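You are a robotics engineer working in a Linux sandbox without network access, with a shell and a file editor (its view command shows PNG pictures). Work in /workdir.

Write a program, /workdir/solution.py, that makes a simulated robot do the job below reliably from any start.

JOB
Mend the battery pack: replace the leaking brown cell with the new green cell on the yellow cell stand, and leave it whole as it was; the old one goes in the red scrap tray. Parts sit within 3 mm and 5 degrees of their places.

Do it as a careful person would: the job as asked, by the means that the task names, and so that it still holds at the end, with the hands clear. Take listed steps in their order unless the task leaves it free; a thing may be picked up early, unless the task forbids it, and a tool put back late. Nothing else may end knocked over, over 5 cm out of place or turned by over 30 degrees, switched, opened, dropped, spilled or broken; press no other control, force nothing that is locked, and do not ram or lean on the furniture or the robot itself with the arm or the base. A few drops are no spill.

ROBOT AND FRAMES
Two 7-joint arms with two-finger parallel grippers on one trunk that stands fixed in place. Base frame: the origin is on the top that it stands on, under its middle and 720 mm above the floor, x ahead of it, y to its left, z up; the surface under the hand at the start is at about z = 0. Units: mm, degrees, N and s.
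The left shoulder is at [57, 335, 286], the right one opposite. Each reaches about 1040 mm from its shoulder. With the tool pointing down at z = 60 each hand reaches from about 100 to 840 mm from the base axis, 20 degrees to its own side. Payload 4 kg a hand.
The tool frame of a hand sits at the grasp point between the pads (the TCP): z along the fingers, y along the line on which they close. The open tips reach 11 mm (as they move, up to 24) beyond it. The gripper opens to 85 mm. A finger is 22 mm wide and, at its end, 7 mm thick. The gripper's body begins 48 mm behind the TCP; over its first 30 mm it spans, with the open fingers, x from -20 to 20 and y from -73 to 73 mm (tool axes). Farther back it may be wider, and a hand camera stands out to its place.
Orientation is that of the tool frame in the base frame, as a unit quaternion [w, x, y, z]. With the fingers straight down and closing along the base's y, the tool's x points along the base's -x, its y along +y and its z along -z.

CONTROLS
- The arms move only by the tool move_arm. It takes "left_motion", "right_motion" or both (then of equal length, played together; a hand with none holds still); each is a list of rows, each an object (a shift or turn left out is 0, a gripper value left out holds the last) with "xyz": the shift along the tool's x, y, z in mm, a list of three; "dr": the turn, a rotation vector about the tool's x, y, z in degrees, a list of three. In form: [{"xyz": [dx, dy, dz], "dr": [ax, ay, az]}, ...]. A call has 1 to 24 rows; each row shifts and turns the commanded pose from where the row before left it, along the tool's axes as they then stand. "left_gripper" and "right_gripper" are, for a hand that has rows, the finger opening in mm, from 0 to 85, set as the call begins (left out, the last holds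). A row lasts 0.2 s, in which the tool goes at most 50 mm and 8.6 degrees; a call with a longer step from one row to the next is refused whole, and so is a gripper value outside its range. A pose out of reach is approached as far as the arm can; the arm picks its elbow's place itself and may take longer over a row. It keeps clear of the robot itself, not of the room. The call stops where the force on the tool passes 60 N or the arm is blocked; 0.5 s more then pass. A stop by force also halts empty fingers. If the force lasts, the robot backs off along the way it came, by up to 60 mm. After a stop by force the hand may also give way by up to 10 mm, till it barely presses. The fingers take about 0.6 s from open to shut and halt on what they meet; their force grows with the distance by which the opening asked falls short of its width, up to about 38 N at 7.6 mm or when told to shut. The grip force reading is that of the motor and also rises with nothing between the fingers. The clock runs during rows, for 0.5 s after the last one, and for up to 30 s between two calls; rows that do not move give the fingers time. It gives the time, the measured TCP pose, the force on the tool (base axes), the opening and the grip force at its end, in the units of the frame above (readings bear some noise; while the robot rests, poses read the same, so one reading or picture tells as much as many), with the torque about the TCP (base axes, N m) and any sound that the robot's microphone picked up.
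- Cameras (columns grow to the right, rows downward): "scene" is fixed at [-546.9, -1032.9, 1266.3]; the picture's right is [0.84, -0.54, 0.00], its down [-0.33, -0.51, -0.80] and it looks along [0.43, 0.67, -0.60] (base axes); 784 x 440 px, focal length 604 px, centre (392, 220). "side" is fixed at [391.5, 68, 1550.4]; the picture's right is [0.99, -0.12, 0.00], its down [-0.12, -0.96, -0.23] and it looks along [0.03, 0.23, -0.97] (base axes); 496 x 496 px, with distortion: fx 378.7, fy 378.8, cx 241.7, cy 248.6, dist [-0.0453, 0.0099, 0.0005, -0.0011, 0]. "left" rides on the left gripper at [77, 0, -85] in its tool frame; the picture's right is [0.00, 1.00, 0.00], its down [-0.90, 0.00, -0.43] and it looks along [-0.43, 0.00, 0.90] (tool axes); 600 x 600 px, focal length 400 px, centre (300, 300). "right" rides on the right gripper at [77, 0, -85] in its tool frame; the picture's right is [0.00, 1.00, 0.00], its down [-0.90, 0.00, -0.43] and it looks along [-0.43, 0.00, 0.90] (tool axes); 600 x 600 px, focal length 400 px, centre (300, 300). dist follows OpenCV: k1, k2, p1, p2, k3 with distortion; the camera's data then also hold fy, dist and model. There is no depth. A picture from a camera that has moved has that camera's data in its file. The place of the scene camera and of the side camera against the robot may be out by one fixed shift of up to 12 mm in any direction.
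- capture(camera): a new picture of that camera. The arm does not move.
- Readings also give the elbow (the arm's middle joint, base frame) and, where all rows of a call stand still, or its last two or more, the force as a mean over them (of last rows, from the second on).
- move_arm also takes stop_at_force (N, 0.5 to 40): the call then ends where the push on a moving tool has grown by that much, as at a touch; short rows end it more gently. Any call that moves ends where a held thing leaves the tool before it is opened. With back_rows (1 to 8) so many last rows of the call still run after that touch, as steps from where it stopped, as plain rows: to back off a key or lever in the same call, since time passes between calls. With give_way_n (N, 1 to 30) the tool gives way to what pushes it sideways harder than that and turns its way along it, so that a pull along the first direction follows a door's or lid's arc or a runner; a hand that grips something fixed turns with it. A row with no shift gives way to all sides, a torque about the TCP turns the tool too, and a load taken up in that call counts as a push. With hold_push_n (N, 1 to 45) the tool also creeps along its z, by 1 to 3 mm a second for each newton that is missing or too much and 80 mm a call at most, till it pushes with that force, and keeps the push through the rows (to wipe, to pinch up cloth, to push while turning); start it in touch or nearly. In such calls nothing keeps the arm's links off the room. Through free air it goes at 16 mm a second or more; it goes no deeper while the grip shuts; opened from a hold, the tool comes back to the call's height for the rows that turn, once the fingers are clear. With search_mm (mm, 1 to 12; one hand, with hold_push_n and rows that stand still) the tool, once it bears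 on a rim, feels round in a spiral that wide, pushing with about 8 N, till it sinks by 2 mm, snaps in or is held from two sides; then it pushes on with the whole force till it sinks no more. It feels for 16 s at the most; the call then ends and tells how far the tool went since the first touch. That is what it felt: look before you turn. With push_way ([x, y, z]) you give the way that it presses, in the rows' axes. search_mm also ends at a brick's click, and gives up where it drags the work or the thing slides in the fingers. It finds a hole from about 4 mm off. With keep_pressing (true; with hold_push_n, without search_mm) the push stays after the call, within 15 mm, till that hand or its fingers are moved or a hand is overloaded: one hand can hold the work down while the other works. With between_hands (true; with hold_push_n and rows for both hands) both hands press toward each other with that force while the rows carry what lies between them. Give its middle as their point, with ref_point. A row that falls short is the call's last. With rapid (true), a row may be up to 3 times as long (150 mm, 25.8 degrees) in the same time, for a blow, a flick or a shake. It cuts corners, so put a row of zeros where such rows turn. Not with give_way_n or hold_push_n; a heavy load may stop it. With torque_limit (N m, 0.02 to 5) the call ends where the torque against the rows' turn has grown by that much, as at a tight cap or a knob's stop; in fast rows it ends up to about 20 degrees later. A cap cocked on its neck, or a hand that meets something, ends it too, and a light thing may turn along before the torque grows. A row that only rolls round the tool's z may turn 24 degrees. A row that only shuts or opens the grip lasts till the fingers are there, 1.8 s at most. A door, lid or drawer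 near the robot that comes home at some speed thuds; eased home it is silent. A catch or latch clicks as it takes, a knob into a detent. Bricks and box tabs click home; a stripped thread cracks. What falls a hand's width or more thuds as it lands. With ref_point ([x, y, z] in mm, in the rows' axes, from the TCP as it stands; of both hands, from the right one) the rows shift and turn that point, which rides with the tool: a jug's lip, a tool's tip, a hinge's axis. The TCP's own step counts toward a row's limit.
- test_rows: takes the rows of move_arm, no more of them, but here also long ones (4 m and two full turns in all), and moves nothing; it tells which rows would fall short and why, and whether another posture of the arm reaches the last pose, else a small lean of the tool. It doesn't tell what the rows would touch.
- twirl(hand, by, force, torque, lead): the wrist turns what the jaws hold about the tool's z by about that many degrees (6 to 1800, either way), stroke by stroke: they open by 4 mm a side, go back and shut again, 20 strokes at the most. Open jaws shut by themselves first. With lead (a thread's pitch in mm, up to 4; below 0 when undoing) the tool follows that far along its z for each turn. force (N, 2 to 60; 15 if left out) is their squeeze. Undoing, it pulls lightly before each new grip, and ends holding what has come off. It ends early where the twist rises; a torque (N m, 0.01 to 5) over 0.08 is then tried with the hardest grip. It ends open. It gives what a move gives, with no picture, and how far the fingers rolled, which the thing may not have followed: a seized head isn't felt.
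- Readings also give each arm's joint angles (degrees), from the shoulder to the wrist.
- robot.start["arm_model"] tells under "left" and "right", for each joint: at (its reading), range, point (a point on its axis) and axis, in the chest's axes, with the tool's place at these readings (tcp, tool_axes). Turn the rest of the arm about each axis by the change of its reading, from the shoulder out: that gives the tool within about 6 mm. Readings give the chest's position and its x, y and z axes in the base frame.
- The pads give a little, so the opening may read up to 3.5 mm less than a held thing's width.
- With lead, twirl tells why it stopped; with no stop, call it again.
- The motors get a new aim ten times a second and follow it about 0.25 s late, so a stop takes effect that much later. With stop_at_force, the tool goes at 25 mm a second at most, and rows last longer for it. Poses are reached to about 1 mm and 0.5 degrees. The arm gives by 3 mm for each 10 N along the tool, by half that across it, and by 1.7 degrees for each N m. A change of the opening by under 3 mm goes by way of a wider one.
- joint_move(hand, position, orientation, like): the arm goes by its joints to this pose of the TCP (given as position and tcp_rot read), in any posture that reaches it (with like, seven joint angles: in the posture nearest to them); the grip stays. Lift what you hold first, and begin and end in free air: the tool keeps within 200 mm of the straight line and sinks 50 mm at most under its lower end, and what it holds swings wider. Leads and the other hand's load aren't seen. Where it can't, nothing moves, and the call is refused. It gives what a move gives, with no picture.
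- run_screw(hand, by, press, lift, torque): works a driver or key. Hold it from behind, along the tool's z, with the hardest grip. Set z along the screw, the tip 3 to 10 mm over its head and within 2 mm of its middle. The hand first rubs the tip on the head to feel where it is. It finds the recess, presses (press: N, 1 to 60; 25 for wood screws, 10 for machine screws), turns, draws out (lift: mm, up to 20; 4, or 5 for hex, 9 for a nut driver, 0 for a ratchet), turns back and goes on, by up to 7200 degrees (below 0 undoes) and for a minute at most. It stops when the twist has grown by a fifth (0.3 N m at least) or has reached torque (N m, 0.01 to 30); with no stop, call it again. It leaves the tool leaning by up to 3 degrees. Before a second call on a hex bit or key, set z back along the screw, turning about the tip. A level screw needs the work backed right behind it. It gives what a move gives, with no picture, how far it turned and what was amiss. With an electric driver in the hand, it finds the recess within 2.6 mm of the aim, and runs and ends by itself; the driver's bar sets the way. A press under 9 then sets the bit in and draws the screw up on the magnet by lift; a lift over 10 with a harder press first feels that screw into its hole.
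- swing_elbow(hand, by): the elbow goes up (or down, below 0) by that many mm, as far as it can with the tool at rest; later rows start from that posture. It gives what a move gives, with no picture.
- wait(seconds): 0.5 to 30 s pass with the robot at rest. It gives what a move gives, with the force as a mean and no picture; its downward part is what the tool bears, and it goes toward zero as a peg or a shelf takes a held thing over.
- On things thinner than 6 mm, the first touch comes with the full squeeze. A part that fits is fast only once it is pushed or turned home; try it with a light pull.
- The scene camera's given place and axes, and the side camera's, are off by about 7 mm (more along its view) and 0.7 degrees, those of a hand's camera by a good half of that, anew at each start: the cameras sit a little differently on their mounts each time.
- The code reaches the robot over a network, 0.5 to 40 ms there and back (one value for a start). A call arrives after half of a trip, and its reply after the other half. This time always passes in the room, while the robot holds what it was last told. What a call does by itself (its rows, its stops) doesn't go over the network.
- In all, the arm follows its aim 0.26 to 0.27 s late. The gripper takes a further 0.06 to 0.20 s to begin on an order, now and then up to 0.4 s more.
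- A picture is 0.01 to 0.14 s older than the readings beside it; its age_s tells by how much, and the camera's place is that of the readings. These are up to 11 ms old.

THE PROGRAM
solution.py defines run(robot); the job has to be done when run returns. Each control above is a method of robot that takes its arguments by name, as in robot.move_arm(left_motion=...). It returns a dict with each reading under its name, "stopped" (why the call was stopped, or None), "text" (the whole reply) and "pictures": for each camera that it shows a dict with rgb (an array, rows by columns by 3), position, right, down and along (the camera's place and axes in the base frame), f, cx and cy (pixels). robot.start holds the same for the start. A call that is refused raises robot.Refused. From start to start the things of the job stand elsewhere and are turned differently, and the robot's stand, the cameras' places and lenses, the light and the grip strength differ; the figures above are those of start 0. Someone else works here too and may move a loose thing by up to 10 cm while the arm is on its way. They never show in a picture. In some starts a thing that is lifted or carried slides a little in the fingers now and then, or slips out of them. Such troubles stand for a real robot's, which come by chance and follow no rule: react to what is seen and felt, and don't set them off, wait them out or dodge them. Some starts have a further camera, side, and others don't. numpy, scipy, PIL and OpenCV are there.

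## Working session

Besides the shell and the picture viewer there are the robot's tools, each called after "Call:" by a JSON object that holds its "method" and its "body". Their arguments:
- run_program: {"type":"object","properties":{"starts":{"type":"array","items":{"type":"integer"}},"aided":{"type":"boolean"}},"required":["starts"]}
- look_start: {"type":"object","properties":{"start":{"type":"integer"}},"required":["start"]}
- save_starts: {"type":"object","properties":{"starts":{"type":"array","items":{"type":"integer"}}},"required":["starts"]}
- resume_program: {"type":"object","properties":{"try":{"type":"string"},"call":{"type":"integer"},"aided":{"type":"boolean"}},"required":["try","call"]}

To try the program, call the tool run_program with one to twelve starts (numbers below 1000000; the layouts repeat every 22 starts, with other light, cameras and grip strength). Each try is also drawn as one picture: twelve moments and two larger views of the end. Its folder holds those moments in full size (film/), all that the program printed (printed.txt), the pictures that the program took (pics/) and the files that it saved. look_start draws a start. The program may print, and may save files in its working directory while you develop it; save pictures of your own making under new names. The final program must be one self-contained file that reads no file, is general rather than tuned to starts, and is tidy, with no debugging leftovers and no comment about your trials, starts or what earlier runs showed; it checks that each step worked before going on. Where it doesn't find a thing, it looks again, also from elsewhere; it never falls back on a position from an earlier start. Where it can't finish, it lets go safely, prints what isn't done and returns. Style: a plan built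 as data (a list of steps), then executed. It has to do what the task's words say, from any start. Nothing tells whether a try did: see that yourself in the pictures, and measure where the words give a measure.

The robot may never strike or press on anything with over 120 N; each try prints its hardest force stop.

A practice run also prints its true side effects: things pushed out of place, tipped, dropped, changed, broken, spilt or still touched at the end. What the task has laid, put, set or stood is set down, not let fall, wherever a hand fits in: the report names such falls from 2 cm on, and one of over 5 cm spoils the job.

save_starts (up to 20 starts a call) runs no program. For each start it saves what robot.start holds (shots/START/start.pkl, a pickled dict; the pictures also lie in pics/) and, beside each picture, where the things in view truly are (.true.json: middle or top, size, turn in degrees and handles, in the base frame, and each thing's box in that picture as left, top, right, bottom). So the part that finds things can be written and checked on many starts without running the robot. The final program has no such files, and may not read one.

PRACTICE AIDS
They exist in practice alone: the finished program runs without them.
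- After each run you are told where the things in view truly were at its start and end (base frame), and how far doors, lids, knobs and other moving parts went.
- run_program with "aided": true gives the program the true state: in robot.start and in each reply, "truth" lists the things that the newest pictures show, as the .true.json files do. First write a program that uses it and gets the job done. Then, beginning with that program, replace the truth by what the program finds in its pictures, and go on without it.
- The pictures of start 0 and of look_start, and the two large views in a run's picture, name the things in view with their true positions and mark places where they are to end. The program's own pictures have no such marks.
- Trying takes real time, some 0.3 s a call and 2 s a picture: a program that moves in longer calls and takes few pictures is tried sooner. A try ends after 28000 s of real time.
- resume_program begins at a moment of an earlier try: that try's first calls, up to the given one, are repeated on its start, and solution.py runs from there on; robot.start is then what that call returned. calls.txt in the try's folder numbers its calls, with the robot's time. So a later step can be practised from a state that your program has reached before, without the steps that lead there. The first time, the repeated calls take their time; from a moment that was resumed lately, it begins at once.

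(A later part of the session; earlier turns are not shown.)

```bash
cd /workdir && cat src/p0* src/p1* src/p2*
```

```text
"""Mend the battery pack: swap the leaking brown cell for the new green one.

One hand holds the pack down by its nose while the other pulls the cover off. The right hand does the
rest, guided by its camera: board off, old cell into the tray, new cell in, board on, cover on.

Lengths are in mm, angles in degrees, forces in N. A pose is a 4 x 4 matrix in the base frame.
"""
import itertools
from dataclasses import dataclass

import cv2
import numpy as np
from scipy.sparse.csgraph import dijkstra
from scipy.spatial.transform import Rotation

inv = np.linalg.inv
norm = np.linalg.norm


class Trouble(Exception):
    """A step did not go as expected."""


# ---------------------------------------------------------------- poses

def shift(x=0.0, y=0.0, z=0.0):
    pose = np.eye(4)
    pose[:3, 3] = x, y, z
    return pose


def turn(x=0.0, y=0.0, z=0.0):
    """The pose that turns by this rotation vector."""
    pose = np.eye(4)
    pose[:3, :3] = Rotation.from_rotvec([x, y, z], degrees=True).as_matrix()
    return pose


def flat(x, y, yaw, z=0.0):
    return shift(x, y, z) @ turn(z=yaw)


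def step_of(values):
    return shift(*values[:3]) @ turn(*values[3:])


def turn_of(pose):
    return Rotation.from_matrix(pose[..., :3, :3]).as_rotvec(degrees=True)


def yaw_of(pose):
    return np.degrees(np.arctan2(pose[1, 0], pose[0, 0]))


def place(pose, points):
    """Points of a body (m x 3) at one pose or at many."""
    return np.asarray(points, float) @ np.swapaxes(pose[..., :3, :3], -1, -2) + pose[..., None, :3, 3]


def apart(a, b):
    """Distance and angle between two poses."""
    return norm(a[:3, 3] - b[:3, 3]), norm(turn_of(inv(a) @ b))


def wrap(angle):
    return (angle + 180.0) % 360.0 - 180.0


FINGERS_DOWN = turn(y=180)


# ---------------------------------------------------------------- the arms

def tip_reach(gap):
    """How far the finger tips reach beyond the TCP at this opening."""
    return np.interp(gap, [0, 20, 42, 60, 85], [24.2, 24.0, 22.0, 19.0, 11.0])


def hand_spheres(gap):
    """Spheres (x, y, z, radius) that cover the hand and the wrist, in the tool frame."""
    tip, half = tip_reach(gap), gap / 2
    spheres = []
    for side, edge in itertools.product((-1, 1), (-1, 1)):
        spheres += [(6 * edge, side * (half + 4), tip - back, 5.5) for back in (5, 16, 27)]
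        spheres += [(4 * edge, side * (half + 11), tip - 40, 12), (5 * edge, side * (half + 17), tip - 60, 15)]
    for side in (-1, 1):
        spheres += [(0, side * (half / 2 + 24), -72, 21), (82, side * 9, -96, 20), (58, side * 28, -162, 25)]
    spheres += [(0, 0, -68, 21), (55, 0, -118, 20)] + [(0, 0, -back, 43) for back in range(105, 300, 35)]
    return np.array(spheres, float)


def spin(axis, angles):
    """Rotation matrices about one axis."""
    cross = np.cross(np.eye(3), axis)
    angles = np.radians(angles)[:, None, None]
    return np.eye(3) + np.sin(angles) * cross + (1 - np.cos(angles)) * (cross @ cross)


class Arm:
    """Kinematics of one arm, from the robot's own model. Works on many postures at once."""

    def __init__(self, start, hand):
        model = start['arm_model'][hand]
        chest = shift(*start['chest position'])
        chest[:3, :3] = np.array(start['chest axes']).T
        self.limits = np.array(model['range'])
        self.points = place(chest, model['point'])
        self.axes = np.array(model['axis']) @ chest[:3, :3].T
        self.axes /= norm(self.axes, axis=1, keepdims=True)
        self.tool = shift(*model['tcp'])
        self.tool[:3, :3] = Rotation.from_matrix(np.array(model['tool_axes']).T).as_matrix()
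        self.tool = chest @ self.tool
        tool, points, axes = self.forward(-np.array([model['at']]))
        self.tool, self.points, self.axes = tool[0], points[0], axes[0]
        self.signs = np.sign(self.axes.sum(1))
        self.shoulder = np.r_[self.points[0, :2], self.points[1, 2]]

    def forward(self, q):
        """Tool poses, and a point and the axis of each joint."""
        frame = np.tile(np.eye(4), (len(q), 1, 1))
        joint = frame.copy()
        points, axes = [], []
        for point, axis, angles in zip(self.points, self.axes, np.transpose(q)):
            points.append(frame[:, :3, :3] @ point + frame[:, :3, 3])
            axes.append(frame[:, :3, :3] @ axis)
            joint[:, :3, :3] = spin(axis, angles)
            joint[:, :3, 3] = point - joint[:, :3, :3] @ point
            frame = frame @ joint
        return frame @ self.tool, np.stack(points, 1), np.stack(axes, 1)

    def follow(self, q, poses, rounds=6):
        """The postures nearest to q that reach the poses, and whether they do."""
        q = np.array(q, float)
        for _ in range(rounds):
            tool, points, axes = self.forward(q)
            miss = np.hstack([(poses - tool)[:, :3, 3] / 300, np.radians(turn_of(poses @ inv(tool)))])
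            rates = np.concatenate([np.cross(axes, tool[:, None, :3, 3] - points) / 300, axes], 2)
            square = rates.transpose(0, 2, 1) @ rates + 1e-4 * np.eye(6)
            q += np.degrees(rates @ np.linalg.solve(square, miss[..., None]))[..., 0].clip(-20, 20)
        return q, norm(miss, axis=1) < 0.005

    def postures(self, poses, swing):
        """Elbow-up postures for the poses, the elbow swung aside by so many degrees."""
        upper, fore, hand = np.diff([*self.points[1::2, 2], self.tool[2, 3]])
        reach = poses[:, :3, 3] - hand * poses[:, :3, 2] - self.shoulder
        span = norm(reach, axis=1, keepdims=True).clip(upper - fore + 1, upper + fore - 1)
        line = reach / norm(reach, axis=1, keepdims=True)
        aside = np.cross([0, 0, 1], line)
        aside /= norm(aside, axis=1, keepdims=True) + 1e-9
        swing = np.radians(np.reshape(swing, (-1, 1)))
        out = np.cos(swing) * np.cross(line, aside) + np.sin(swing) * aside
        along = (upper ** 2 - fore ** 2 + span ** 2) / (2 * span)
        elbow = along * line + np.sqrt(upper ** 2 - along ** 2) * out
        hinge = np.cross(out, line)
        upper_arm = np.stack([np.cross(hinge, elbow / upper), hinge, elbow / upper], 2)
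        bend = np.degrees(np.arccos((span[:, 0] ** 2 - upper ** 2 - fore ** 2) / (2 * upper * fore)))
        forearm = upper_arm @ spin(np.array([0, 1, 0]), bend)
        wrist = forearm.transpose(0, 2, 1) @ poses[:, :3, :3] @ self.tool[:3, :3].T
        q = np.c_[self.ball_joint(upper_arm, 2), bend, self.ball_joint(wrist, 0)] * self.signs
        q, reached = self.follow(q, poses, 4)
        return wrap(q), reached

    @staticmethod
    def ball_joint(turns, least):
        """Angles about z, y and z that make these turns, the one numbered least within 90."""
        first = np.arctan2(turns[:, 1, 2], turns[:, 0, 2])
        last = np.arctan2(turns[:, 2, 1], -turns[:, 2, 0])
        angles = np.degrees(np.c_[first, np.arccos(turns[:, 2, 2].clip(-1, 1)), last])
        other = wrap(angles * [1, -1, 1] + [180, 0, 180])
        return np.where(np.abs(angles[:, [least]]) > 90, other, angles)

    def room(self, q):
        """Degrees left to the nearest joint limit; the elbow counts threefold."""
        left = np.minimum(q - self.limits[:, 0], self.limits[:, 1] - q)
        return (left * [1, 1, 1, 3, 1, 1, 1]).min(-1)

    def spheres(self, q, gap):
        """Centres and radii of spheres over the upper arm (8), the forearm (7) and the hand."""
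        tool, points, _ = self.forward(q)
        shoulder, elbow, wrist = points[:, 1:2], points[:, 3:4], points[:, 5:6]
        upper = shoulder + (elbow - shoulder) * np.linspace(0, 1, 8)[:, None]
        fore = elbow + (wrist - elbow) * np.linspace(0, 1, 8)[1:, None]
        hand = hand_spheres(gap)
        radii = np.r_[58, [52] * 6, 58, [48] * 6, 52, hand[:, 3]]
        return np.concatenate([upper, fore, place(tool, hand[:, :3])], 1), radii


# ---------------------------------------------------------------- obstacles

def box(pose, low, high):
    """Distance function of a box."""
    low, high, back = np.array(low, float), np.array(high, float), inv(pose)

    def distance(points):
        over = np.abs(points @ back[:3, :3].T + back[:3, 3] - (low + high) / 2) - (high - low) / 2
        return norm(over.clip(0), axis=-1) + over.max(-1).clip(None, 0)
    return distance


def rod(a, b, radius):
    """Distance function of a rod with round ends."""
    a, line = np.array(a, float), np.subtract(b, a)

    def distance(points):
        share = ((points - a) @ line / (line @ line)).clip(0, 1)
        return norm(points - a - share[..., None] * line, axis=-1) - radius
    return distance


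def balls(centres, radii):
    """Distance function of a set of spheres."""
    def distance(points):
        square = (points ** 2).sum(-1)[..., None] - 2 * points @ centres.T + (centres ** 2).sum(-1)
        return (np.sqrt(square.clip(0)) - radii).min(-1)
    return distance


TRUNK = [rod((0, 0, 0), (0, 0, 55), 54), box(np.eye(4), (-112, -33, 90), (58, 33, 113)),
         rod((-25, 0, 110), (-150, 0, 700), 25), rod((-150, 0, 720), (-130, 0, 800), 65)]


# ---------------------------------------------------------------- the things

def lattice(low, high, spacing=1e3):
    """Points that fill a box; by default just its corners."""
    lines = [np.linspace(a, b, int(np.ceil((b - a) / spacing)) + 1) for a, b in zip(low, high)]
    return np.array(list(itertools.product(*lines)))


def rounded(low, high, radius):
    """Points on the corners of a box with round edges."""
    ways = lattice((-2, -2, -2), (2, 2, 2), 1)
    ways = ways[np.abs(ways).max(1) == 2]
    middle, half = np.add(low, high) / 2, np.subtract(high, low) / 2
    return middle + np.sign(ways + 1e-6) * (half - radius) + radius * ways / norm(ways, axis=1, keepdims=True)


def drum(radius, *heights, x=0.0):
    """Points on the rims of an upright cylinder."""
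    angles = np.radians(np.arange(0, 360, 12))
    return np.array([(x + radius * np.cos(a), radius * np.sin(a), z) for z in heights for a in angles])


def turned(pose, step, span=360):
    return [turn(z=yaw) @ pose for yaw in np.arange(0, span, step)]


@dataclass(eq=False)
class Thing:
    """A thing on the bench. Its frame lies in the middle of its underside, x along it (of a cell, z)."""
    name: str
    colours: tuple              # it is found by the first; the others may be taken for other things
    patches: list               # convex pieces as (colour, points), later ones over earlier ones
    blocks: list                # boxes (low, high) to keep clear of
    rests: list                 # the ways in which it can lie on the table
    width: float = 0.0          # between the fingers
    seat: np.ndarray = None     # its pose in the pack
    fitted: bool = False        # whether it is there
    pose: np.ndarray = None     # None while it is fitted, held or lost
    last_pose: np.ndarray = None
    view: object = None         # the picture in which it was last found

    @property
    def is_cell(self):
        return 'cell' in self.name

    def points(self, spacing):
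        return np.vstack([lattice(low, high, spacing) for low, high in self.blocks])

    def keeps_heading(self, pose):
        axis = 2 if self.is_cell else 0
        return self.last_pose is not None and self.last_pose[:3, axis] @ pose[:3, axis] > 0.3


UPRIGHT = np.eye(4)
CELL_LENGTH = 65.0
LYING = shift(z=9) @ turn(y=90) @ shift(z=-CELL_LENGTH / 2)
END_FOR_END = shift(z=CELL_LENGTH) @ turn(y=180)
WELLS = [shift(23.0 * number, 0, 4) for number in range(-2, 3)]
NOSE_TOP = shift(92, 0, 25)
TRAY_FLOOR = 3.0
LEAFLET_LEAN = 28.8

CASE_PATCHES = [('dark', rounded((-73, -29, 0), (73, 29, 6), 2)), ('dark', lattice((-73, -20.7, 0), (73, 20.7, 30))),
                ('dark', rounded((66, -18, 0), (108, 18, 25), 4)),
                *[('red', lattice((x - 1.15, -13, 25.5), (x + 1.15, 13, 25.5))) for x in (84, 90, 96)],
                (None, lattice((-66, -9, 30), (66, 9, 70)))]
CASE_BLOCKS = [((-73, -29, 0), (73, 29, 6)), ((-73, -21, 0), (73, 21, 36)), ((73, -18, 0), (108, 18, 26)),
               ((-66, -9, 0), (66, 9, 78))]


def make_things():
    cover = [('purple', np.maximum(rounded((-73.15, -21.2, -9), (73.15, 21.2, 61.7), 3.9), (-99, -99, 0))),
             *[('not purple', rounded((-44.7, y - 2.2, 60.7), (44.7, y + 2.2, 63.5), 0.5)) for y in (-12, 12)]]
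    board = [('blue', lattice((-56.7, -12, 0), (56.7, 12, 1.5))), ('blue', drum(6.3, 0, 1.8, x=-63)),
             ('blue', drum(6.3, 0, 1.8, x=63)), (None, lattice((-13, -8, 2), (13, 8, 14)))]
    tray_walls = [((-55, y - 2.5, 0), (55, y + 2.5, 24)) for y in (-37.5, 37.5)]
    tray_walls += [((x - 2.5, -40, 0), (x + 2.5, 40, 24)) for x in (-52.5, 52.5)]
    sheet = lattice((0, -211, 0), (0, 211, 303))
    foot = place(turn(y=-LEAFLET_LEAN), lattice((0, -211, 0), (191, 211, 0)))

    def cell(name, colour, fitted):
        patches = [(colour, np.vstack([drum(9, 0.8, 64.4), drum(8.2, 0, 65)])), ('white', drum(7.5, 65.4))]
        blocks = [((-9, -9, 0), (9, 9, CELL_LENGTH))]
        return Thing(name, (colour,), patches, blocks, [UPRIGHT] + turned(LYING, 15), 18, fitted=fitted)

    things = [
        Thing('leaflet', ('paper', 'purple', 'green', 'blue', 'red', 'dark'), [('paper', foot), ('paper', sheet)],
              [((-8, -218, 0), (175, 218, 310))], turned(turn(z=-40) @ turn(y=LEAFLET_LEAN), 10, 81)),
        Thing('pack', (), [], [], turned(UPRIGHT, 10)),
        Thing('tray', ('red',), [('red', rounded((-55, -40, 0), (55, 40, 24), 3))],
              tray_walls + [((-55, -40, 0), (55, 40, TRAY_FLOOR))], turned(UPRIGHT, 10, 180)),
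        Thing('stand', ('yellow',), [('yellow', rounded((-28, -28, 0), (28, 28, 4), 2))],
              [((-28, -28, 0), (28, 28, 5)), ((-13, -13, 0), (13, 13, 20))], turned(UPRIGHT, 10, 90)),
        Thing('cover', ('purple',), cover, [((-73, -21, 0), (73, 21, 63))], turned(UPRIGHT, 10), 42, shift(z=30), True),
        Thing('board', ('blue',), board, [((-69, -12, 0), (69, 12, 2)), ((-13, -8, 0), (13, 8, 14))],
              turned(UPRIGHT, 10), 16, shift(z=69), True),
        cell('old cell', 'brown', True), cell('new cell', 'green', False)]
    return {thing.name: thing for thing in things}


def dress(pack, cover, board):
    """Gives the pack the look and the bulk that it has with the parts now fitted."""
    pack.colours = ('purple', 'red') if cover.fitted else ('dark', 'green', 'brown', 'red')
    pack.patches, pack.blocks = list(CASE_PATCHES), list(CASE_BLOCKS)
    top = cover if cover.fitted else board
    if top.fitted:
        pack.patches += [(colour, place(top.seat, points)) for colour, points in top.patches]
        pack.blocks += [place(top.seat, block) for block in top.blocks]
```

```bash
cd /workdir && cat src/p3* src/p4*
```

```text
# ---------------------------------------------------------------- seeing

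HUES = {  # hue, its spread, least saturation
    'purple': (10, 36, 0.18), 'red': (-35, 13, 0.35), 'brown': (-60, 14, 0.4),
    'yellow': (-86, 12, 0.55), 'green': (-172, 35, 0.35), 'blue': (117, 25, 0.45)}
TABLE_TINT = (0.035, -0.19)


def colour_maps(rgb):
    """For each colour, how surely each pixel has it (0 to 1). The table sets the white balance."""
    red, green, blue = np.log(cv2.GaussianBlur(rgb, (0, 0), 0.8) + 6).transpose(2, 0, 1)
    warm, cold, light = red - green, blue - (red + green) / 2, (red + green + blue) / 3
    pale = (np.abs(warm) < 0.25) & (cold > -0.6) & (light > np.percentile(light, 50))
    table = pale & (np.abs(cold - np.percentile(cold[pale], 20)) < 0.06)
    warm = warm - np.median(warm[table]) + TABLE_TINT[0]
    cold = cold - np.median(cold[table]) + TABLE_TINT[1]
    light = light - np.median(light[table])
    strength, hue = np.hypot(warm, cold), np.degrees(np.arctan2(cold, warm))
    margins = {name: np.minimum(strength - least, np.radians(spread - np.abs(wrap(hue - middle))) * strength * 2)
               for name, (middle, spread, least) in HUES.items()}
    margins['table'] = np.minimum.reduce([0.12 - np.abs(warm - TABLE_TINT[0]), -0.1 - cold, cold + 0.45, light + 0.9]) * 3
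    margins['paper'] = np.minimum((0.1 - strength) * 3, light + 0.8)
    margins['dark'] = np.minimum.reduce([cold - 0.13 * light - 0.02, (-0.3 - light) / 2, 0.35 - strength])
    margins['white'] = np.minimum(0.25 - strength, light + 1.1)
    margins['not purple'] = -margins['purple']
    return {name: (0.5 + margin * 5).clip(0, 1).astype(np.float32) for name, margin in margins.items()}


def mount_of(picture, tool):
    """The pose of a hand camera in the tool frame, as its picture gives it."""
    camera = shift(*picture['position'])
    camera[:3, :3] = Rotation.from_matrix(np.array([picture[axis] for axis in ('right', 'down', 'along')]).T).as_matrix()
    return inv(tool) @ camera


def finger_points(gap):
    """Convex pieces of the gripper as its camera sees it, in the tool frame."""
    tip, half = tip_reach(gap), gap / 2
    pieces = [lattice((-20, -70, -56), (18, 70, -53), 15)]
    for side in (-1, 1):
        pieces.append(lattice((-12, half, tip - 40), (12, half + 9, tip + 1)) * (1, side, 1))
        links = [lattice((-14, half + 1, tip - 55), (14, half + 18, tip - 38)),
                 lattice((-18, half / 2 + 10, -56), (18, half / 2 + 50, -52))]
        pieces.append(np.vstack(links) * (1, side, 1))
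    return pieces


class Camera:
    """A hand camera at one pose of the tool."""

    def __init__(self, picture, tool, mount, gap):
        self.tool, self.pose = tool, tool @ mount
        self.size = np.array(picture['rgb'].shape[:2])
        self.focal, self.centre = picture['f'], np.array([picture['cx'], picture['cy']]) - 0.5
        self.free = ~self.paint([place(tool, piece) for piece in finger_points(gap)])

    def hide(self, thing, pose):
        self.free &= ~self.paint([place(pose, lattice(np.subtract(low, 1), np.add(high, 1))) for low, high in thing.blocks])

    def project(self, points, camera=None):
        seen = place(inv(self.pose if camera is None else camera), points)
        return self.centre + self.focal * seen[..., :2] / seen[..., 2:].clip(5)

    def ground(self, pixel, height):
        """The point at that height which the pixel shows."""
        ray = self.pose[:3, :3] @ np.r_[(pixel - self.centre) / self.focal, 1]
        return self.pose[:3, 3] + ray * (height - self.pose[2, 3]) / min(ray[2], -0.1)

    def paint(self, pieces, shrink=1):
        """The pixels that these convex pieces cover."""
        mask = np.zeros(self.size // shrink, np.uint8)
        for points in pieces:
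            points = points[(points - self.pose[:3, 3]) @ self.pose[:3, 2] > 8]
            if len(points) > 2:
                cv2.fillConvexPoly(mask, cv2.convexHull((self.project(points) / shrink).round().astype(np.int32)), 1)
        return mask > 0

    @staticmethod
    def read(image, pixels):
        """Values of an image at rows of pixels; zero outside it."""
        return cv2.remap(image.astype(np.float32, copy=False), pixels.astype(np.float32), None, cv2.INTER_LINEAR)


class View(Camera):
    """One picture of a hand camera."""

    def __init__(self, picture, tool, mount, gap, calibrated=True):
        super().__init__(picture, tool, mount, gap)
        self.calibrated = calibrated
        self.rgb = picture['rgb'].astype(np.float32)
        self.maps = colour_maps(self.rgb)

    def share_of(self, colour, points):
        """How much of that colour the picture has at these points."""
        return self.read(self.maps[colour], self.project(points)[None]).mean()

    def outline(self, points):
        """Points along the outline of a convex piece, with the outward way at each in the picture."""
        pixels = self.project(points).astype(np.float32)
        order = cv2.convexHull(pixels, returnPoints=False)[:, 0]
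        order = np.r_[order, order[0]]
        sides = np.diff(pixels[order], axis=0)
        lengths = norm(sides, axis=1) + 1e-6
        ends = np.r_[0, np.cumsum(lengths)]
        marks = np.arange(1, ends[-1], max(3, ends[-1] / 240))
        side = np.searchsorted(ends, marks) - 1
        share = ((marks - ends[side]) / lengths[side])[:, None]
        outward = (sides[:, ::-1] * (1, -1) / lengths[:, None])[side]
        return points[order[side]] * (1 - share) + points[order[side + 1]] * share, outward

    def edges(self, patches, pose, reach):
        """Where the picture shows the outlines of the patches, within so many pixels of where they should be.

        Gives rows of: the point on the thing, the outward way, the pixel found and its weight (0 if none).
        """
        found = [np.zeros((0, 8))]
        pieces = [place(pose, points) for _, points in patches]
        steps = np.arange(-reach - 3, reach + 3.1, 0.5)
        camera = (inv(pose) @ self.pose)[:3, 3]
        for number, (colour, points) in enumerate(patches):
            sight = camera - points.mean(0)
            if colour is None or (np.ptp(points[:, 2]) == 0 and sight[2] < 0.3 * norm(sight)):
                continue
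            over = [piece for other, piece in enumerate(pieces)
                    if other != number and (other > number or patches[other][0] == colour)]
            points, outward = self.outline(pieces[number])
            if not len(points):
                continue
            pixels = self.project(points)
            beside = pixels[:, None] + outward[:, None] * np.array([-3, 0, 3])[:, None]
            shown = (self.read(self.free, beside).min(1) > 0.9) & (self.read(self.paint(over), beside)[:, 2] < 0.1)
            lines = pixels[:, None] + outward[:, None] * steps[:, None]
            aside = outward[:, None, ::-1] * (1, -1)
            inside, shades = (np.mean([self.read(image, lines + aside * k) for k in (-1, 0, 1)], 0)
                              for image in (self.maps[colour], self.rgb))
            drop = (inside[:, :-8] - inside[:, 8:])[:, 2:-2] * (self.read(self.free, lines)[:, 8:-4] > 0.9)
            slope = norm(shades[:, 2:] - shades[:, :-2], axis=2)
            best = (drop * slope[:, 5:-5] ** 0.5 / (1 + (steps[6:-6] / reach) ** 2)).argmax(1)
            rows, window = np.arange(len(best))[:, None], best[:, None] + np.arange(-3, 4)
            peak = slope[rows, window + 5]
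            peak = (peak - peak.max(1, keepdims=True) / 2).clip(0) + 1e-6
            offset = (peak * steps[window + 6]).sum(1) / peak.sum(1)
            weight = (drop[rows[:, 0], best] > 0.4) * (peak.max(1) / 6).clip(0.2, 1)
            found.append(np.c_[place(inv(pose), points), outward, pixels + outward * offset[:, None], weight][shown])
        return np.vstack(found)

    def guesses(self, thing, usable, count=4):
        """Rough poses at which the thing, lying on the table, covers a blob of its colour."""
        colour = thing.colours[0]
        pieces = [points for shade, points in thing.patches if shade == colour]
        middle, size = np.vstack(pieces).mean(0, keepdims=True), np.ptp(np.vstack(pieces), axis=0).max()
        shrink = int(np.clip(size * self.focal / self.pose[2, 3] / 30, 1, 4))
        usable = usable[::shrink, ::shrink]
        mask = (cv2.medianBlur(self.maps[colour], 3) > 0.5)[::shrink, ::shrink] & usable
        bridge = int(24 * self.focal / self.pose[2, 3] / shrink)
        labels = cv2.connectedComponents(cv2.dilate(mask.astype(np.uint8), np.ones((bridge, bridge))))[1] * mask
        sizes = np.bincount(labels[mask], minlength=1)
        rated = []

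        def cover(pose):
            return self.paint([place(pose, points) for points in pieces], shrink) & usable

        def overlap(pose, blob):
            covered = cover(pose)
            return np.count_nonzero(covered & blob) / np.count_nonzero(covered | blob)

        def spot(pixels, height):
            return self.ground(np.argwhere(pixels).mean(0)[::-1] * shrink, height)

        for label in [label for label in np.argsort(-sizes)[:4] if sizes[label] * shrink ** 2 >= 40]:
            hull = cv2.convexHull(np.argwhere(labels == label)[:, ::-1].astype(np.int32))
            blob = (cv2.fillConvexPoly(np.zeros(mask.shape, np.uint8), hull, 1) > 0) & usable
            for pose in thing.rests:
                centre = place(pose, middle)[0]
                target = spot(blob, centre[2])
                pose = shift(*(target - centre)) @ pose
                for _ in range(2):
                    if cover(pose).any():
                        pose = shift(*(target - spot(cover(pose), centre[2]))) @ pose
                rated.append((overlap(pose, blob), pose, blob))
        rated.sort(key=lambda item: -item[0])
        poses = []
        for best, pose, blob in rated[:count]:
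            for scale in (8, 8, 4, 4, 2, 2, 1):
                for x, y, yaw in np.vstack([np.eye(3), -np.eye(3)]) * scale * (size / 120, size / 120, 1):
                    centre = place(pose, middle)[0]
                    tried = shift(*centre) @ flat(x, y, yaw) @ shift(*-centre) @ pose
                    best, pose = max((best, pose), (overlap(tried, blob), tried), key=lambda item: item[0])
            if best > 0.45:
                poses.append(pose)
        return poses


@dataclass
class Match:
    pose: np.ndarray
    mount: np.ndarray   # what the camera's pose has to be corrected by
    share: float        # of the outline in view that was found in its place
    count: int          # of the points so found

    @property
    def merit(self):
        return self.share * self.count


def fit(views, patches, pose, frame, slack, mount_slack=0.0, reaches=(16, 8, 4, 3)):
    """Moves the patches till their outlines lie on the edges in the pictures.

    slack tells how far they may shift along and turn about the axes of the frame, mount_slack the same of the camera.
    """
    start, cameras = inv(frame) @ pose, [view.pose for view in views]

    def poses(values):
        return frame @ step_of(values[:6] * slack) @ start, step_of(values[6:] * mount_slack)

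    def misses(values):
        pose, mount = poses(values)
        return np.concatenate([
            ((view.project(place(pose, rows[:, :3]), camera @ mount) - rows[:, 5:7]) * rows[:, 3:5]).sum(1)
            for view, camera, rows in zip(views, cameras, edges)])

    values, mount = np.zeros(12), np.eye(4)
    for reach in reaches:
        edges = [view.edges(patches, pose, reach) for view in views]
        weights = np.vstack(edges)[:, 7]
        for _ in range(4):
            miss = misses(values)
            rates = np.transpose([misses(values + 1e-3 * unit) - miss for unit in np.eye(12)]) * 1e3
            trust = weights / (1 + (miss * 5 / reach) ** 2)
            values -= np.linalg.solve(rates.T * trust @ rates + np.eye(12), rates.T * trust @ miss + values)
        pose, mount = poses(values)
        for view, camera in zip(views, cameras):
            view.pose = camera @ mount
    good = (weights > 0) & (np.abs(misses(values)) < 1.5)
    return Match(pose, mount, good.sum() / max(len(good), 1), good.sum())


# ---------------------------------------------------------------- moving

SWINGS = np.array([-50, -30, -15, 0, 15, 30, 50])
TOUCH = 3.5
BLOCKED = 1e4
IN_FINGERS = np.array([5, 0.3, 5, 0.3, 6, 0.3])
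SLIDES = [(0, 0, 0), (0, 7, 0), (0, 14, 0), (-7, 3, 0), (7, 3, 0), (0, 3, -9), (0, 3, 9)]    # x, z, tilt


def nearest(solids, points):
    return np.min([solid(points) for solid in solids], 0)


def above(pose, height):
    return shift(z=height) @ pose


def descents(poses, height):
    """Paths that come straight down to the poses."""
    return np.stack([above(poses, height), poses], 1)


def opening(thing):
    return thing.width + 24


def held_as(thing, hold):
    """A cell is round, so its frame is spun till its y lies along the line on which the fingers close."""
    return hold @ turn(z=np.degrees(np.arctan2(-hold[1, 0], hold[1, 1]))) if thing.is_cell else hold


class Hand:
    """One arm with its gripper and its camera."""

    def __init__(self, robot, side, obstacles):
        self.robot, self.side, self.obstacles = robot, side, obstacles
        self.arm = Arm(robot.start, side)
        self.other = None
        self.load, self.hold = None, None       # the thing in the fingers, and its pose in the tool frame
        self.goal, self.shunned = None, []      # the posture last made for, and those that led to trouble
        self.chance = np.random.default_rng(0)
        self.read(robot.start)
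        self.aim = self.pose
        self.picture = robot.start['pictures'][side]
        self.mount, self.calibrated = mount_of(self.picture, self.pose), False

    def read(self, reply):
        w, x, y, z = reply[self.side + '_tcp_rot']
        self.pose = shift(*reply[self.side + '_position'])
        self.pose[:3, :3] = Rotation.from_quat([x, y, z, w]).as_matrix()
        self.q = np.array(reply[self.side + '_joint angles'])
        self.gap = reply[self.side + '_finger_gap']
        self.force = np.array(reply.get(self.side + '_mean force', reply[self.side + '_ft_force']))
        self.reply = reply

    def look(self):
        """Takes a picture. A load is measured in it, as it may have slid in the fingers, and then masked."""
        picture = self.robot.capture(camera=self.side)['pictures'][self.side]
        view = View(picture, self.pose, self.mount, self.gap, self.calibrated)
        if self.load:
            poses = [self.pose @ shift(x, 0, z) @ turn(y=tilt) @ self.hold for x, z, tilt in SLIDES]
            match = max((fit([view], self.load.patches, pose, self.pose, IN_FINGERS) for pose in poses),
                        key=lambda match: match.merit)
            if match.share > 0.45:
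                self.hold = held_as(self.load, inv(self.pose) @ match.pose)
            view.hide(self.load, self.pose @ self.hold)
        return view

    # ---- planning

    def body(self):
        """The arm as an obstacle to the other one."""
        points = self.arm.forward(self.q[None])[1][0]
        centres, radii = self.arm.spheres(self.q[None], self.gap)
        solids = [rod(points[1], points[3], 56), rod(points[3], points[5], 50), balls(centres[0, 14:], radii[14:])]
        return solids + ([box(self.pose @ self.hold, *block) for block in self.load.blocks] if self.load else [])

    def clearance(self, q, gap, loaded, alone=False):
        """For each posture, the room left to the table, to the things on it and to the robot itself."""
        centres, radii = self.arm.spheres(q, gap)
        if loaded and self.load:
            points = place(self.arm.forward(q)[0] @ self.hold, self.load.points(25))
            centres, radii = np.hstack([centres, points]), np.r_[radii, np.ones(points.shape[1])]
        columns = [rod(hand.arm.shoulder * (1, 1, 0), hand.arm.shoulder, 55) for hand in (self, self.other)]
        things = np.minimum(nearest(self.obstacles(), centres), centres[..., 2] + 1e3 * (radii < 13)) - radii
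        body = nearest(TRUNK + columns[1:] + ([] if alone else self.other.body()), centres) - radii
        body[:, 8:] = np.minimum(body[:, 8:], columns[0](centres[:, 8:]) - radii[8:])
        return (centres[..., 2] - radii).min(1), things.min(1), (body - radii.clip(0, 30) / 2).min(1)

    def options(self, paths, costs, gap, alone=False):
        """Rates the tool paths (n x k poses) with each swing of the elbow.

        Gives the score, the number of the path and the first posture of those that work, the best first.
        """
        paths = np.asarray(paths)
        spheres = hand_spheres(gap)
        centres = place(paths, spheres[:, :3])
        clear = np.minimum(nearest(self.obstacles(), centres), centres[..., 2] + 1) > spheres[:, 3]
        leans = np.degrees(np.arccos((-paths[:, 0, 2, 2]).clip(-1, 1)))
        number = np.repeat(np.flatnonzero(clear.all((1, 2)) & (leans < 66)), len(SWINGS))
        swing = np.resize(SWINGS, len(number))
        scores = -(costs + leans ** 2 / 300)[number] - np.abs(swing) / 12
        if not len(number):
            return scores, number, np.zeros((0, 7))
        first = q = self.arm.postures(paths[number, 0], swing)[0]
        worst = np.full((3, len(q)), np.inf)
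        for stage in range(paths.shape[1]):
            q, reached = self.arm.follow(q, paths[number, stage], 4)
            room = self.arm.room(q)
            able = reached & (room > 3)
            if able.any():
                _, things, body = self.clearance(q[able], gap, stage == 0, alone)
                worst[:, able] = np.minimum(worst[:, able], [things, body, room[able]])
            able &= (worst > 0).all(0)
            q, first, number, scores, worst = q[able], first[able], number[able], scores[able], worst[:, able]
            if not len(q):
                break
        scores = scores + worst[0].clip(0, 15) + worst[1].clip(0, 25) + worst[2].clip(0, 20)
        for posture in self.shunned:
            scores -= (25 - norm(first - posture, axis=1) / 2).clip(0)
        order = np.argsort(-scores)
        return scores[order], number[order], first[order]

    def best(self, paths, costs, gap):
        """The score, the number and the first posture of the best path; near ones are preferred."""
        scores, numbers, postures = self.options(paths, costs, gap)
        if not len(scores):
            return -np.inf, None, None
        scores = scores - norm(postures - self.q, axis=1) / 25
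        return scores.max(), numbers[scores.argmax()], postures[scores.argmax()]

    def room(self, q):
        return np.min(self.clearance(q, self.gap, True), 0)

    def waypoints(self, goal, height, spread, count=24):
        """Clear postures scattered about that high over the direct way to the goal."""
        q = self.q + (goal - self.q) * np.linspace(-0.3, 1.3, count)[:, None].clip(0, 1)
        poses = self.arm.forward(q)[0]
        poses[:, :3, 3] += self.chance.normal((0, 0, height), spread, (count, 3))
        q, reached = self.arm.follow(q + self.chance.normal(0, spread / 6, q.shape), poses, 8)
        return q[reached & (self.arm.room(q) > 3) & (self.room(q) > 10)]

    def cheapest_way(self, nodes):
        """The best way from the first posture to the second by way of the others: its cost, its lack of room, its stops.

        20 mm of room are wanted all along; near the ends, what the ends have will do.
        """
        places, end_room = self.arm.forward(nodes)[0][:, :3, 3], self.room(nodes[:2])
        lengths = 1 + np.abs(nodes[:, None] - nodes).max(2) / 20 + norm(places[:, None] - places, axis=2) / 100
        lacks = np.full(lengths.shape, np.nan)
        for _ in range(40):
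            costs, before = dijkstra(lengths + np.nan_to_num(lacks), indices=0, return_predecessors=True)
            path = [1]
            while path[0] != 0:
                path.insert(0, before[path[0]])
            unchecked = [leg for leg in zip(path, path[1:]) if np.isnan(lacks[leg])]
            if not unchecked:
                return costs[1], lacks[path[:-1], path[1:]].max(), nodes[path[1:]]
            for a, b in unchecked:
                q = np.linspace(nodes[a], nodes[b], int(norm(nodes[a] - nodes[b]) / 2.5) + 3)
                away = norm(self.arm.forward(q)[0][:, None, :3, 3] - places[:2], axis=2)
                wanted = np.minimum(20, (end_room - 1 + away / 5).min(1))
                lack = (wanted - self.room(q)).clip(0)
                lacks[a, b] = BLOCKED if (lack > wanted.clip(0) * 0.7 + 1).any() else lack.max()
        return BLOCKED, BLOCKED, None

    def route(self, goal):
        """Postures by way of which the arm gets to the goal, clear of everything and no higher than need be."""
        ways = []
        for height, spread in [(30, 10), (70, 20), (130, 35), (200, 50), (280, 60), (360, 80)] + [(60, 90), (180, 130)] * 4:
            ways.append(self.cheapest_way(np.vstack([self.q, goal, self.waypoints(goal, height, spread)])))
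            if min(lack for _, lack, _ in ways) < 2 + len(ways):
                break
        cost, _, stops = min(ways, key=lambda way: way[0])
        if cost >= BLOCKED:
            raise self.balk('finds no clear way')
        return stops

    # ---- doing

    def balk(self, why):
        self.aim = self.pose
        return Trouble(f'the {self.side} arm {why}')

    def call(self, control, **arguments):
        try:
            self.read(control(**arguments))
        except self.robot.Refused as refusal:
            raise self.balk(f'refuses: {refusal}') from refusal
        if self.reply['stopped']:
            self.aim = self.pose
        if self.load and self.gap < self.load.width - 5:
            thing, self.load = self.load, None
            thing.last_pose = self.pose @ self.hold
            raise self.balk(f'has lost the {thing.name}')

    def arrived(self, goal):
        distance, angle = apart(self.pose, goal)
        if self.reply['stopped'] or distance > 5 or angle > 3:
            raise self.balk(f'stopped {distance:.0f} mm short')

    def travel(self, goal):
        """Goes through free air to the posture, in hops short enough to stay on the planned route."""
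        start, self.goal = self.q, goal
        for node in self.route(goal):
            hops = int(np.max(np.abs(node - start) / ([40] * 6 + [120]))) + 1
            for q in np.linspace(start, node, hops + 1)[1:]:
                pose = self.arm.forward(q[None])[0][0]
                x, y, z, w = Rotation.from_matrix(pose[:3, :3]).as_quat().tolist()
                self.call(self.robot.joint_move, hand=self.side, position=pose[:3, 3].tolist(),
                          orientation=[w, x, y, z], like=q.tolist())
                self.arrived(pose)
                self.aim = shift(*(pose - self.pose)[:3, 3]) @ self.pose
            start = node

    def approach(self, paths, costs, gap, what):
        """Travels to the beginning of the best of these paths, and tells which it is."""
        _, number, posture = self.best(paths, costs, gap)
        if number is None:
            raise Trouble(f'the {self.side} hand cannot reach {what}')
        self.travel(posture)
        return number

    def look_at(self, points, poses, costs):
        """Takes a picture from that one of the poses which shows the points best."""
        camera = Camera(self.picture, np.eye(4), self.mount, self.gap)
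        if self.load:
            camera.hide(self.load, self.hold)
        shown = camera.read(camera.free, camera.project(place(inv(poses), points))).mean(1)
        self.approach(poses[:, None], costs + 100 * (1 - shown), self.gap, 'a place to look from')
        return self.look()

    def rows(self, rows, **options):
        self.call(self.robot.move_arm, **{self.side + '_motion': rows}, **options)

    def straight(self, goal, step, **options):
        """Moves the tool along a straight line, so many mm a row. Tells whether it was stopped."""
        distance, angle = apart(self.aim, goal)
        count = int(max(distance / step, angle / 3)) + 1
        way, twist = (inv(self.aim) @ goal)[:3, 3] / count, turn_of(inv(self.aim) @ goal) / count
        rows = [{'xyz': (way @ turn(*twist * row)[:3, :3]).tolist(), 'dr': twist.tolist()} for row in range(count)]
        for first in range(0, count, 24):
            self.rows(rows[first:first + 24], **options)
            if self.reply['stopped']:
                return True
        self.aim = goal
        return False

    def line(self, goal, step=10):
        self.straight(goal, step)
        self.arrived(goal)

    def feel(self, goal, step=2, force=TOUCH):
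        """Moves towards the goal till the tool touches something. Tells whether it did."""
        touched = self.straight(goal, step, stop_at_force=force)
        if not touched:
            self.arrived(goal)
        return touched

    def back_off(self, height):
        """Goes straight up towards that height, as far as the rest of the robot leaves room."""
        poses = np.array([above(self.pose, lift) for lift in np.arange(0, max(height - self.pose[2, 3], 1), 10)])
        q, reached = self.arm.follow([self.q] * len(poses), poses)
        room = self.clearance(q, self.gap, True)[2]
        steps = np.cumprod(reached & (room > min(room[0], 10) - 3)).sum()
        if steps > 1:
            self.aim = self.pose
            self.straight(poses[steps - 1], 4, stop_at_force=15)
            self.aim = self.pose

    def weight(self):
        """What the tool bears, as a mean."""
        self.rows([{'xyz': [0, 0, 0]}] * 5)
        return -self.force[2]

    def fingers(self, gap):
        self.rows([{'xyz': [0, 0, 0]}], **{self.side + '_gripper': gap})

    def grasp(self, thing, pose, tool):
        """Comes down to the tool pose and shuts the fingers on the thing, which is at that pose."""
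        self.line(above(tool, self.pose[2, 3] - tool[2, 3]))
        if self.feel(tool, 4, 5):
            raise Trouble(f'the fingers met something on their way to the {thing.name}')
        self.fingers(0)
        gap = self.gap
        if abs(gap - thing.width) > 3.5:
            self.fingers(opening(thing))
            raise Trouble(f'the fingers shut to {gap:.0f} mm instead of on the {thing.name}')
        self.load, self.hold, thing.pose = thing, held_as(thing, inv(self.pose) @ pose), None

    def release(self):
        thing, self.load = self.load, None
        thing.last_pose = self.pose @ self.hold
        self.fingers(opening(thing))
```

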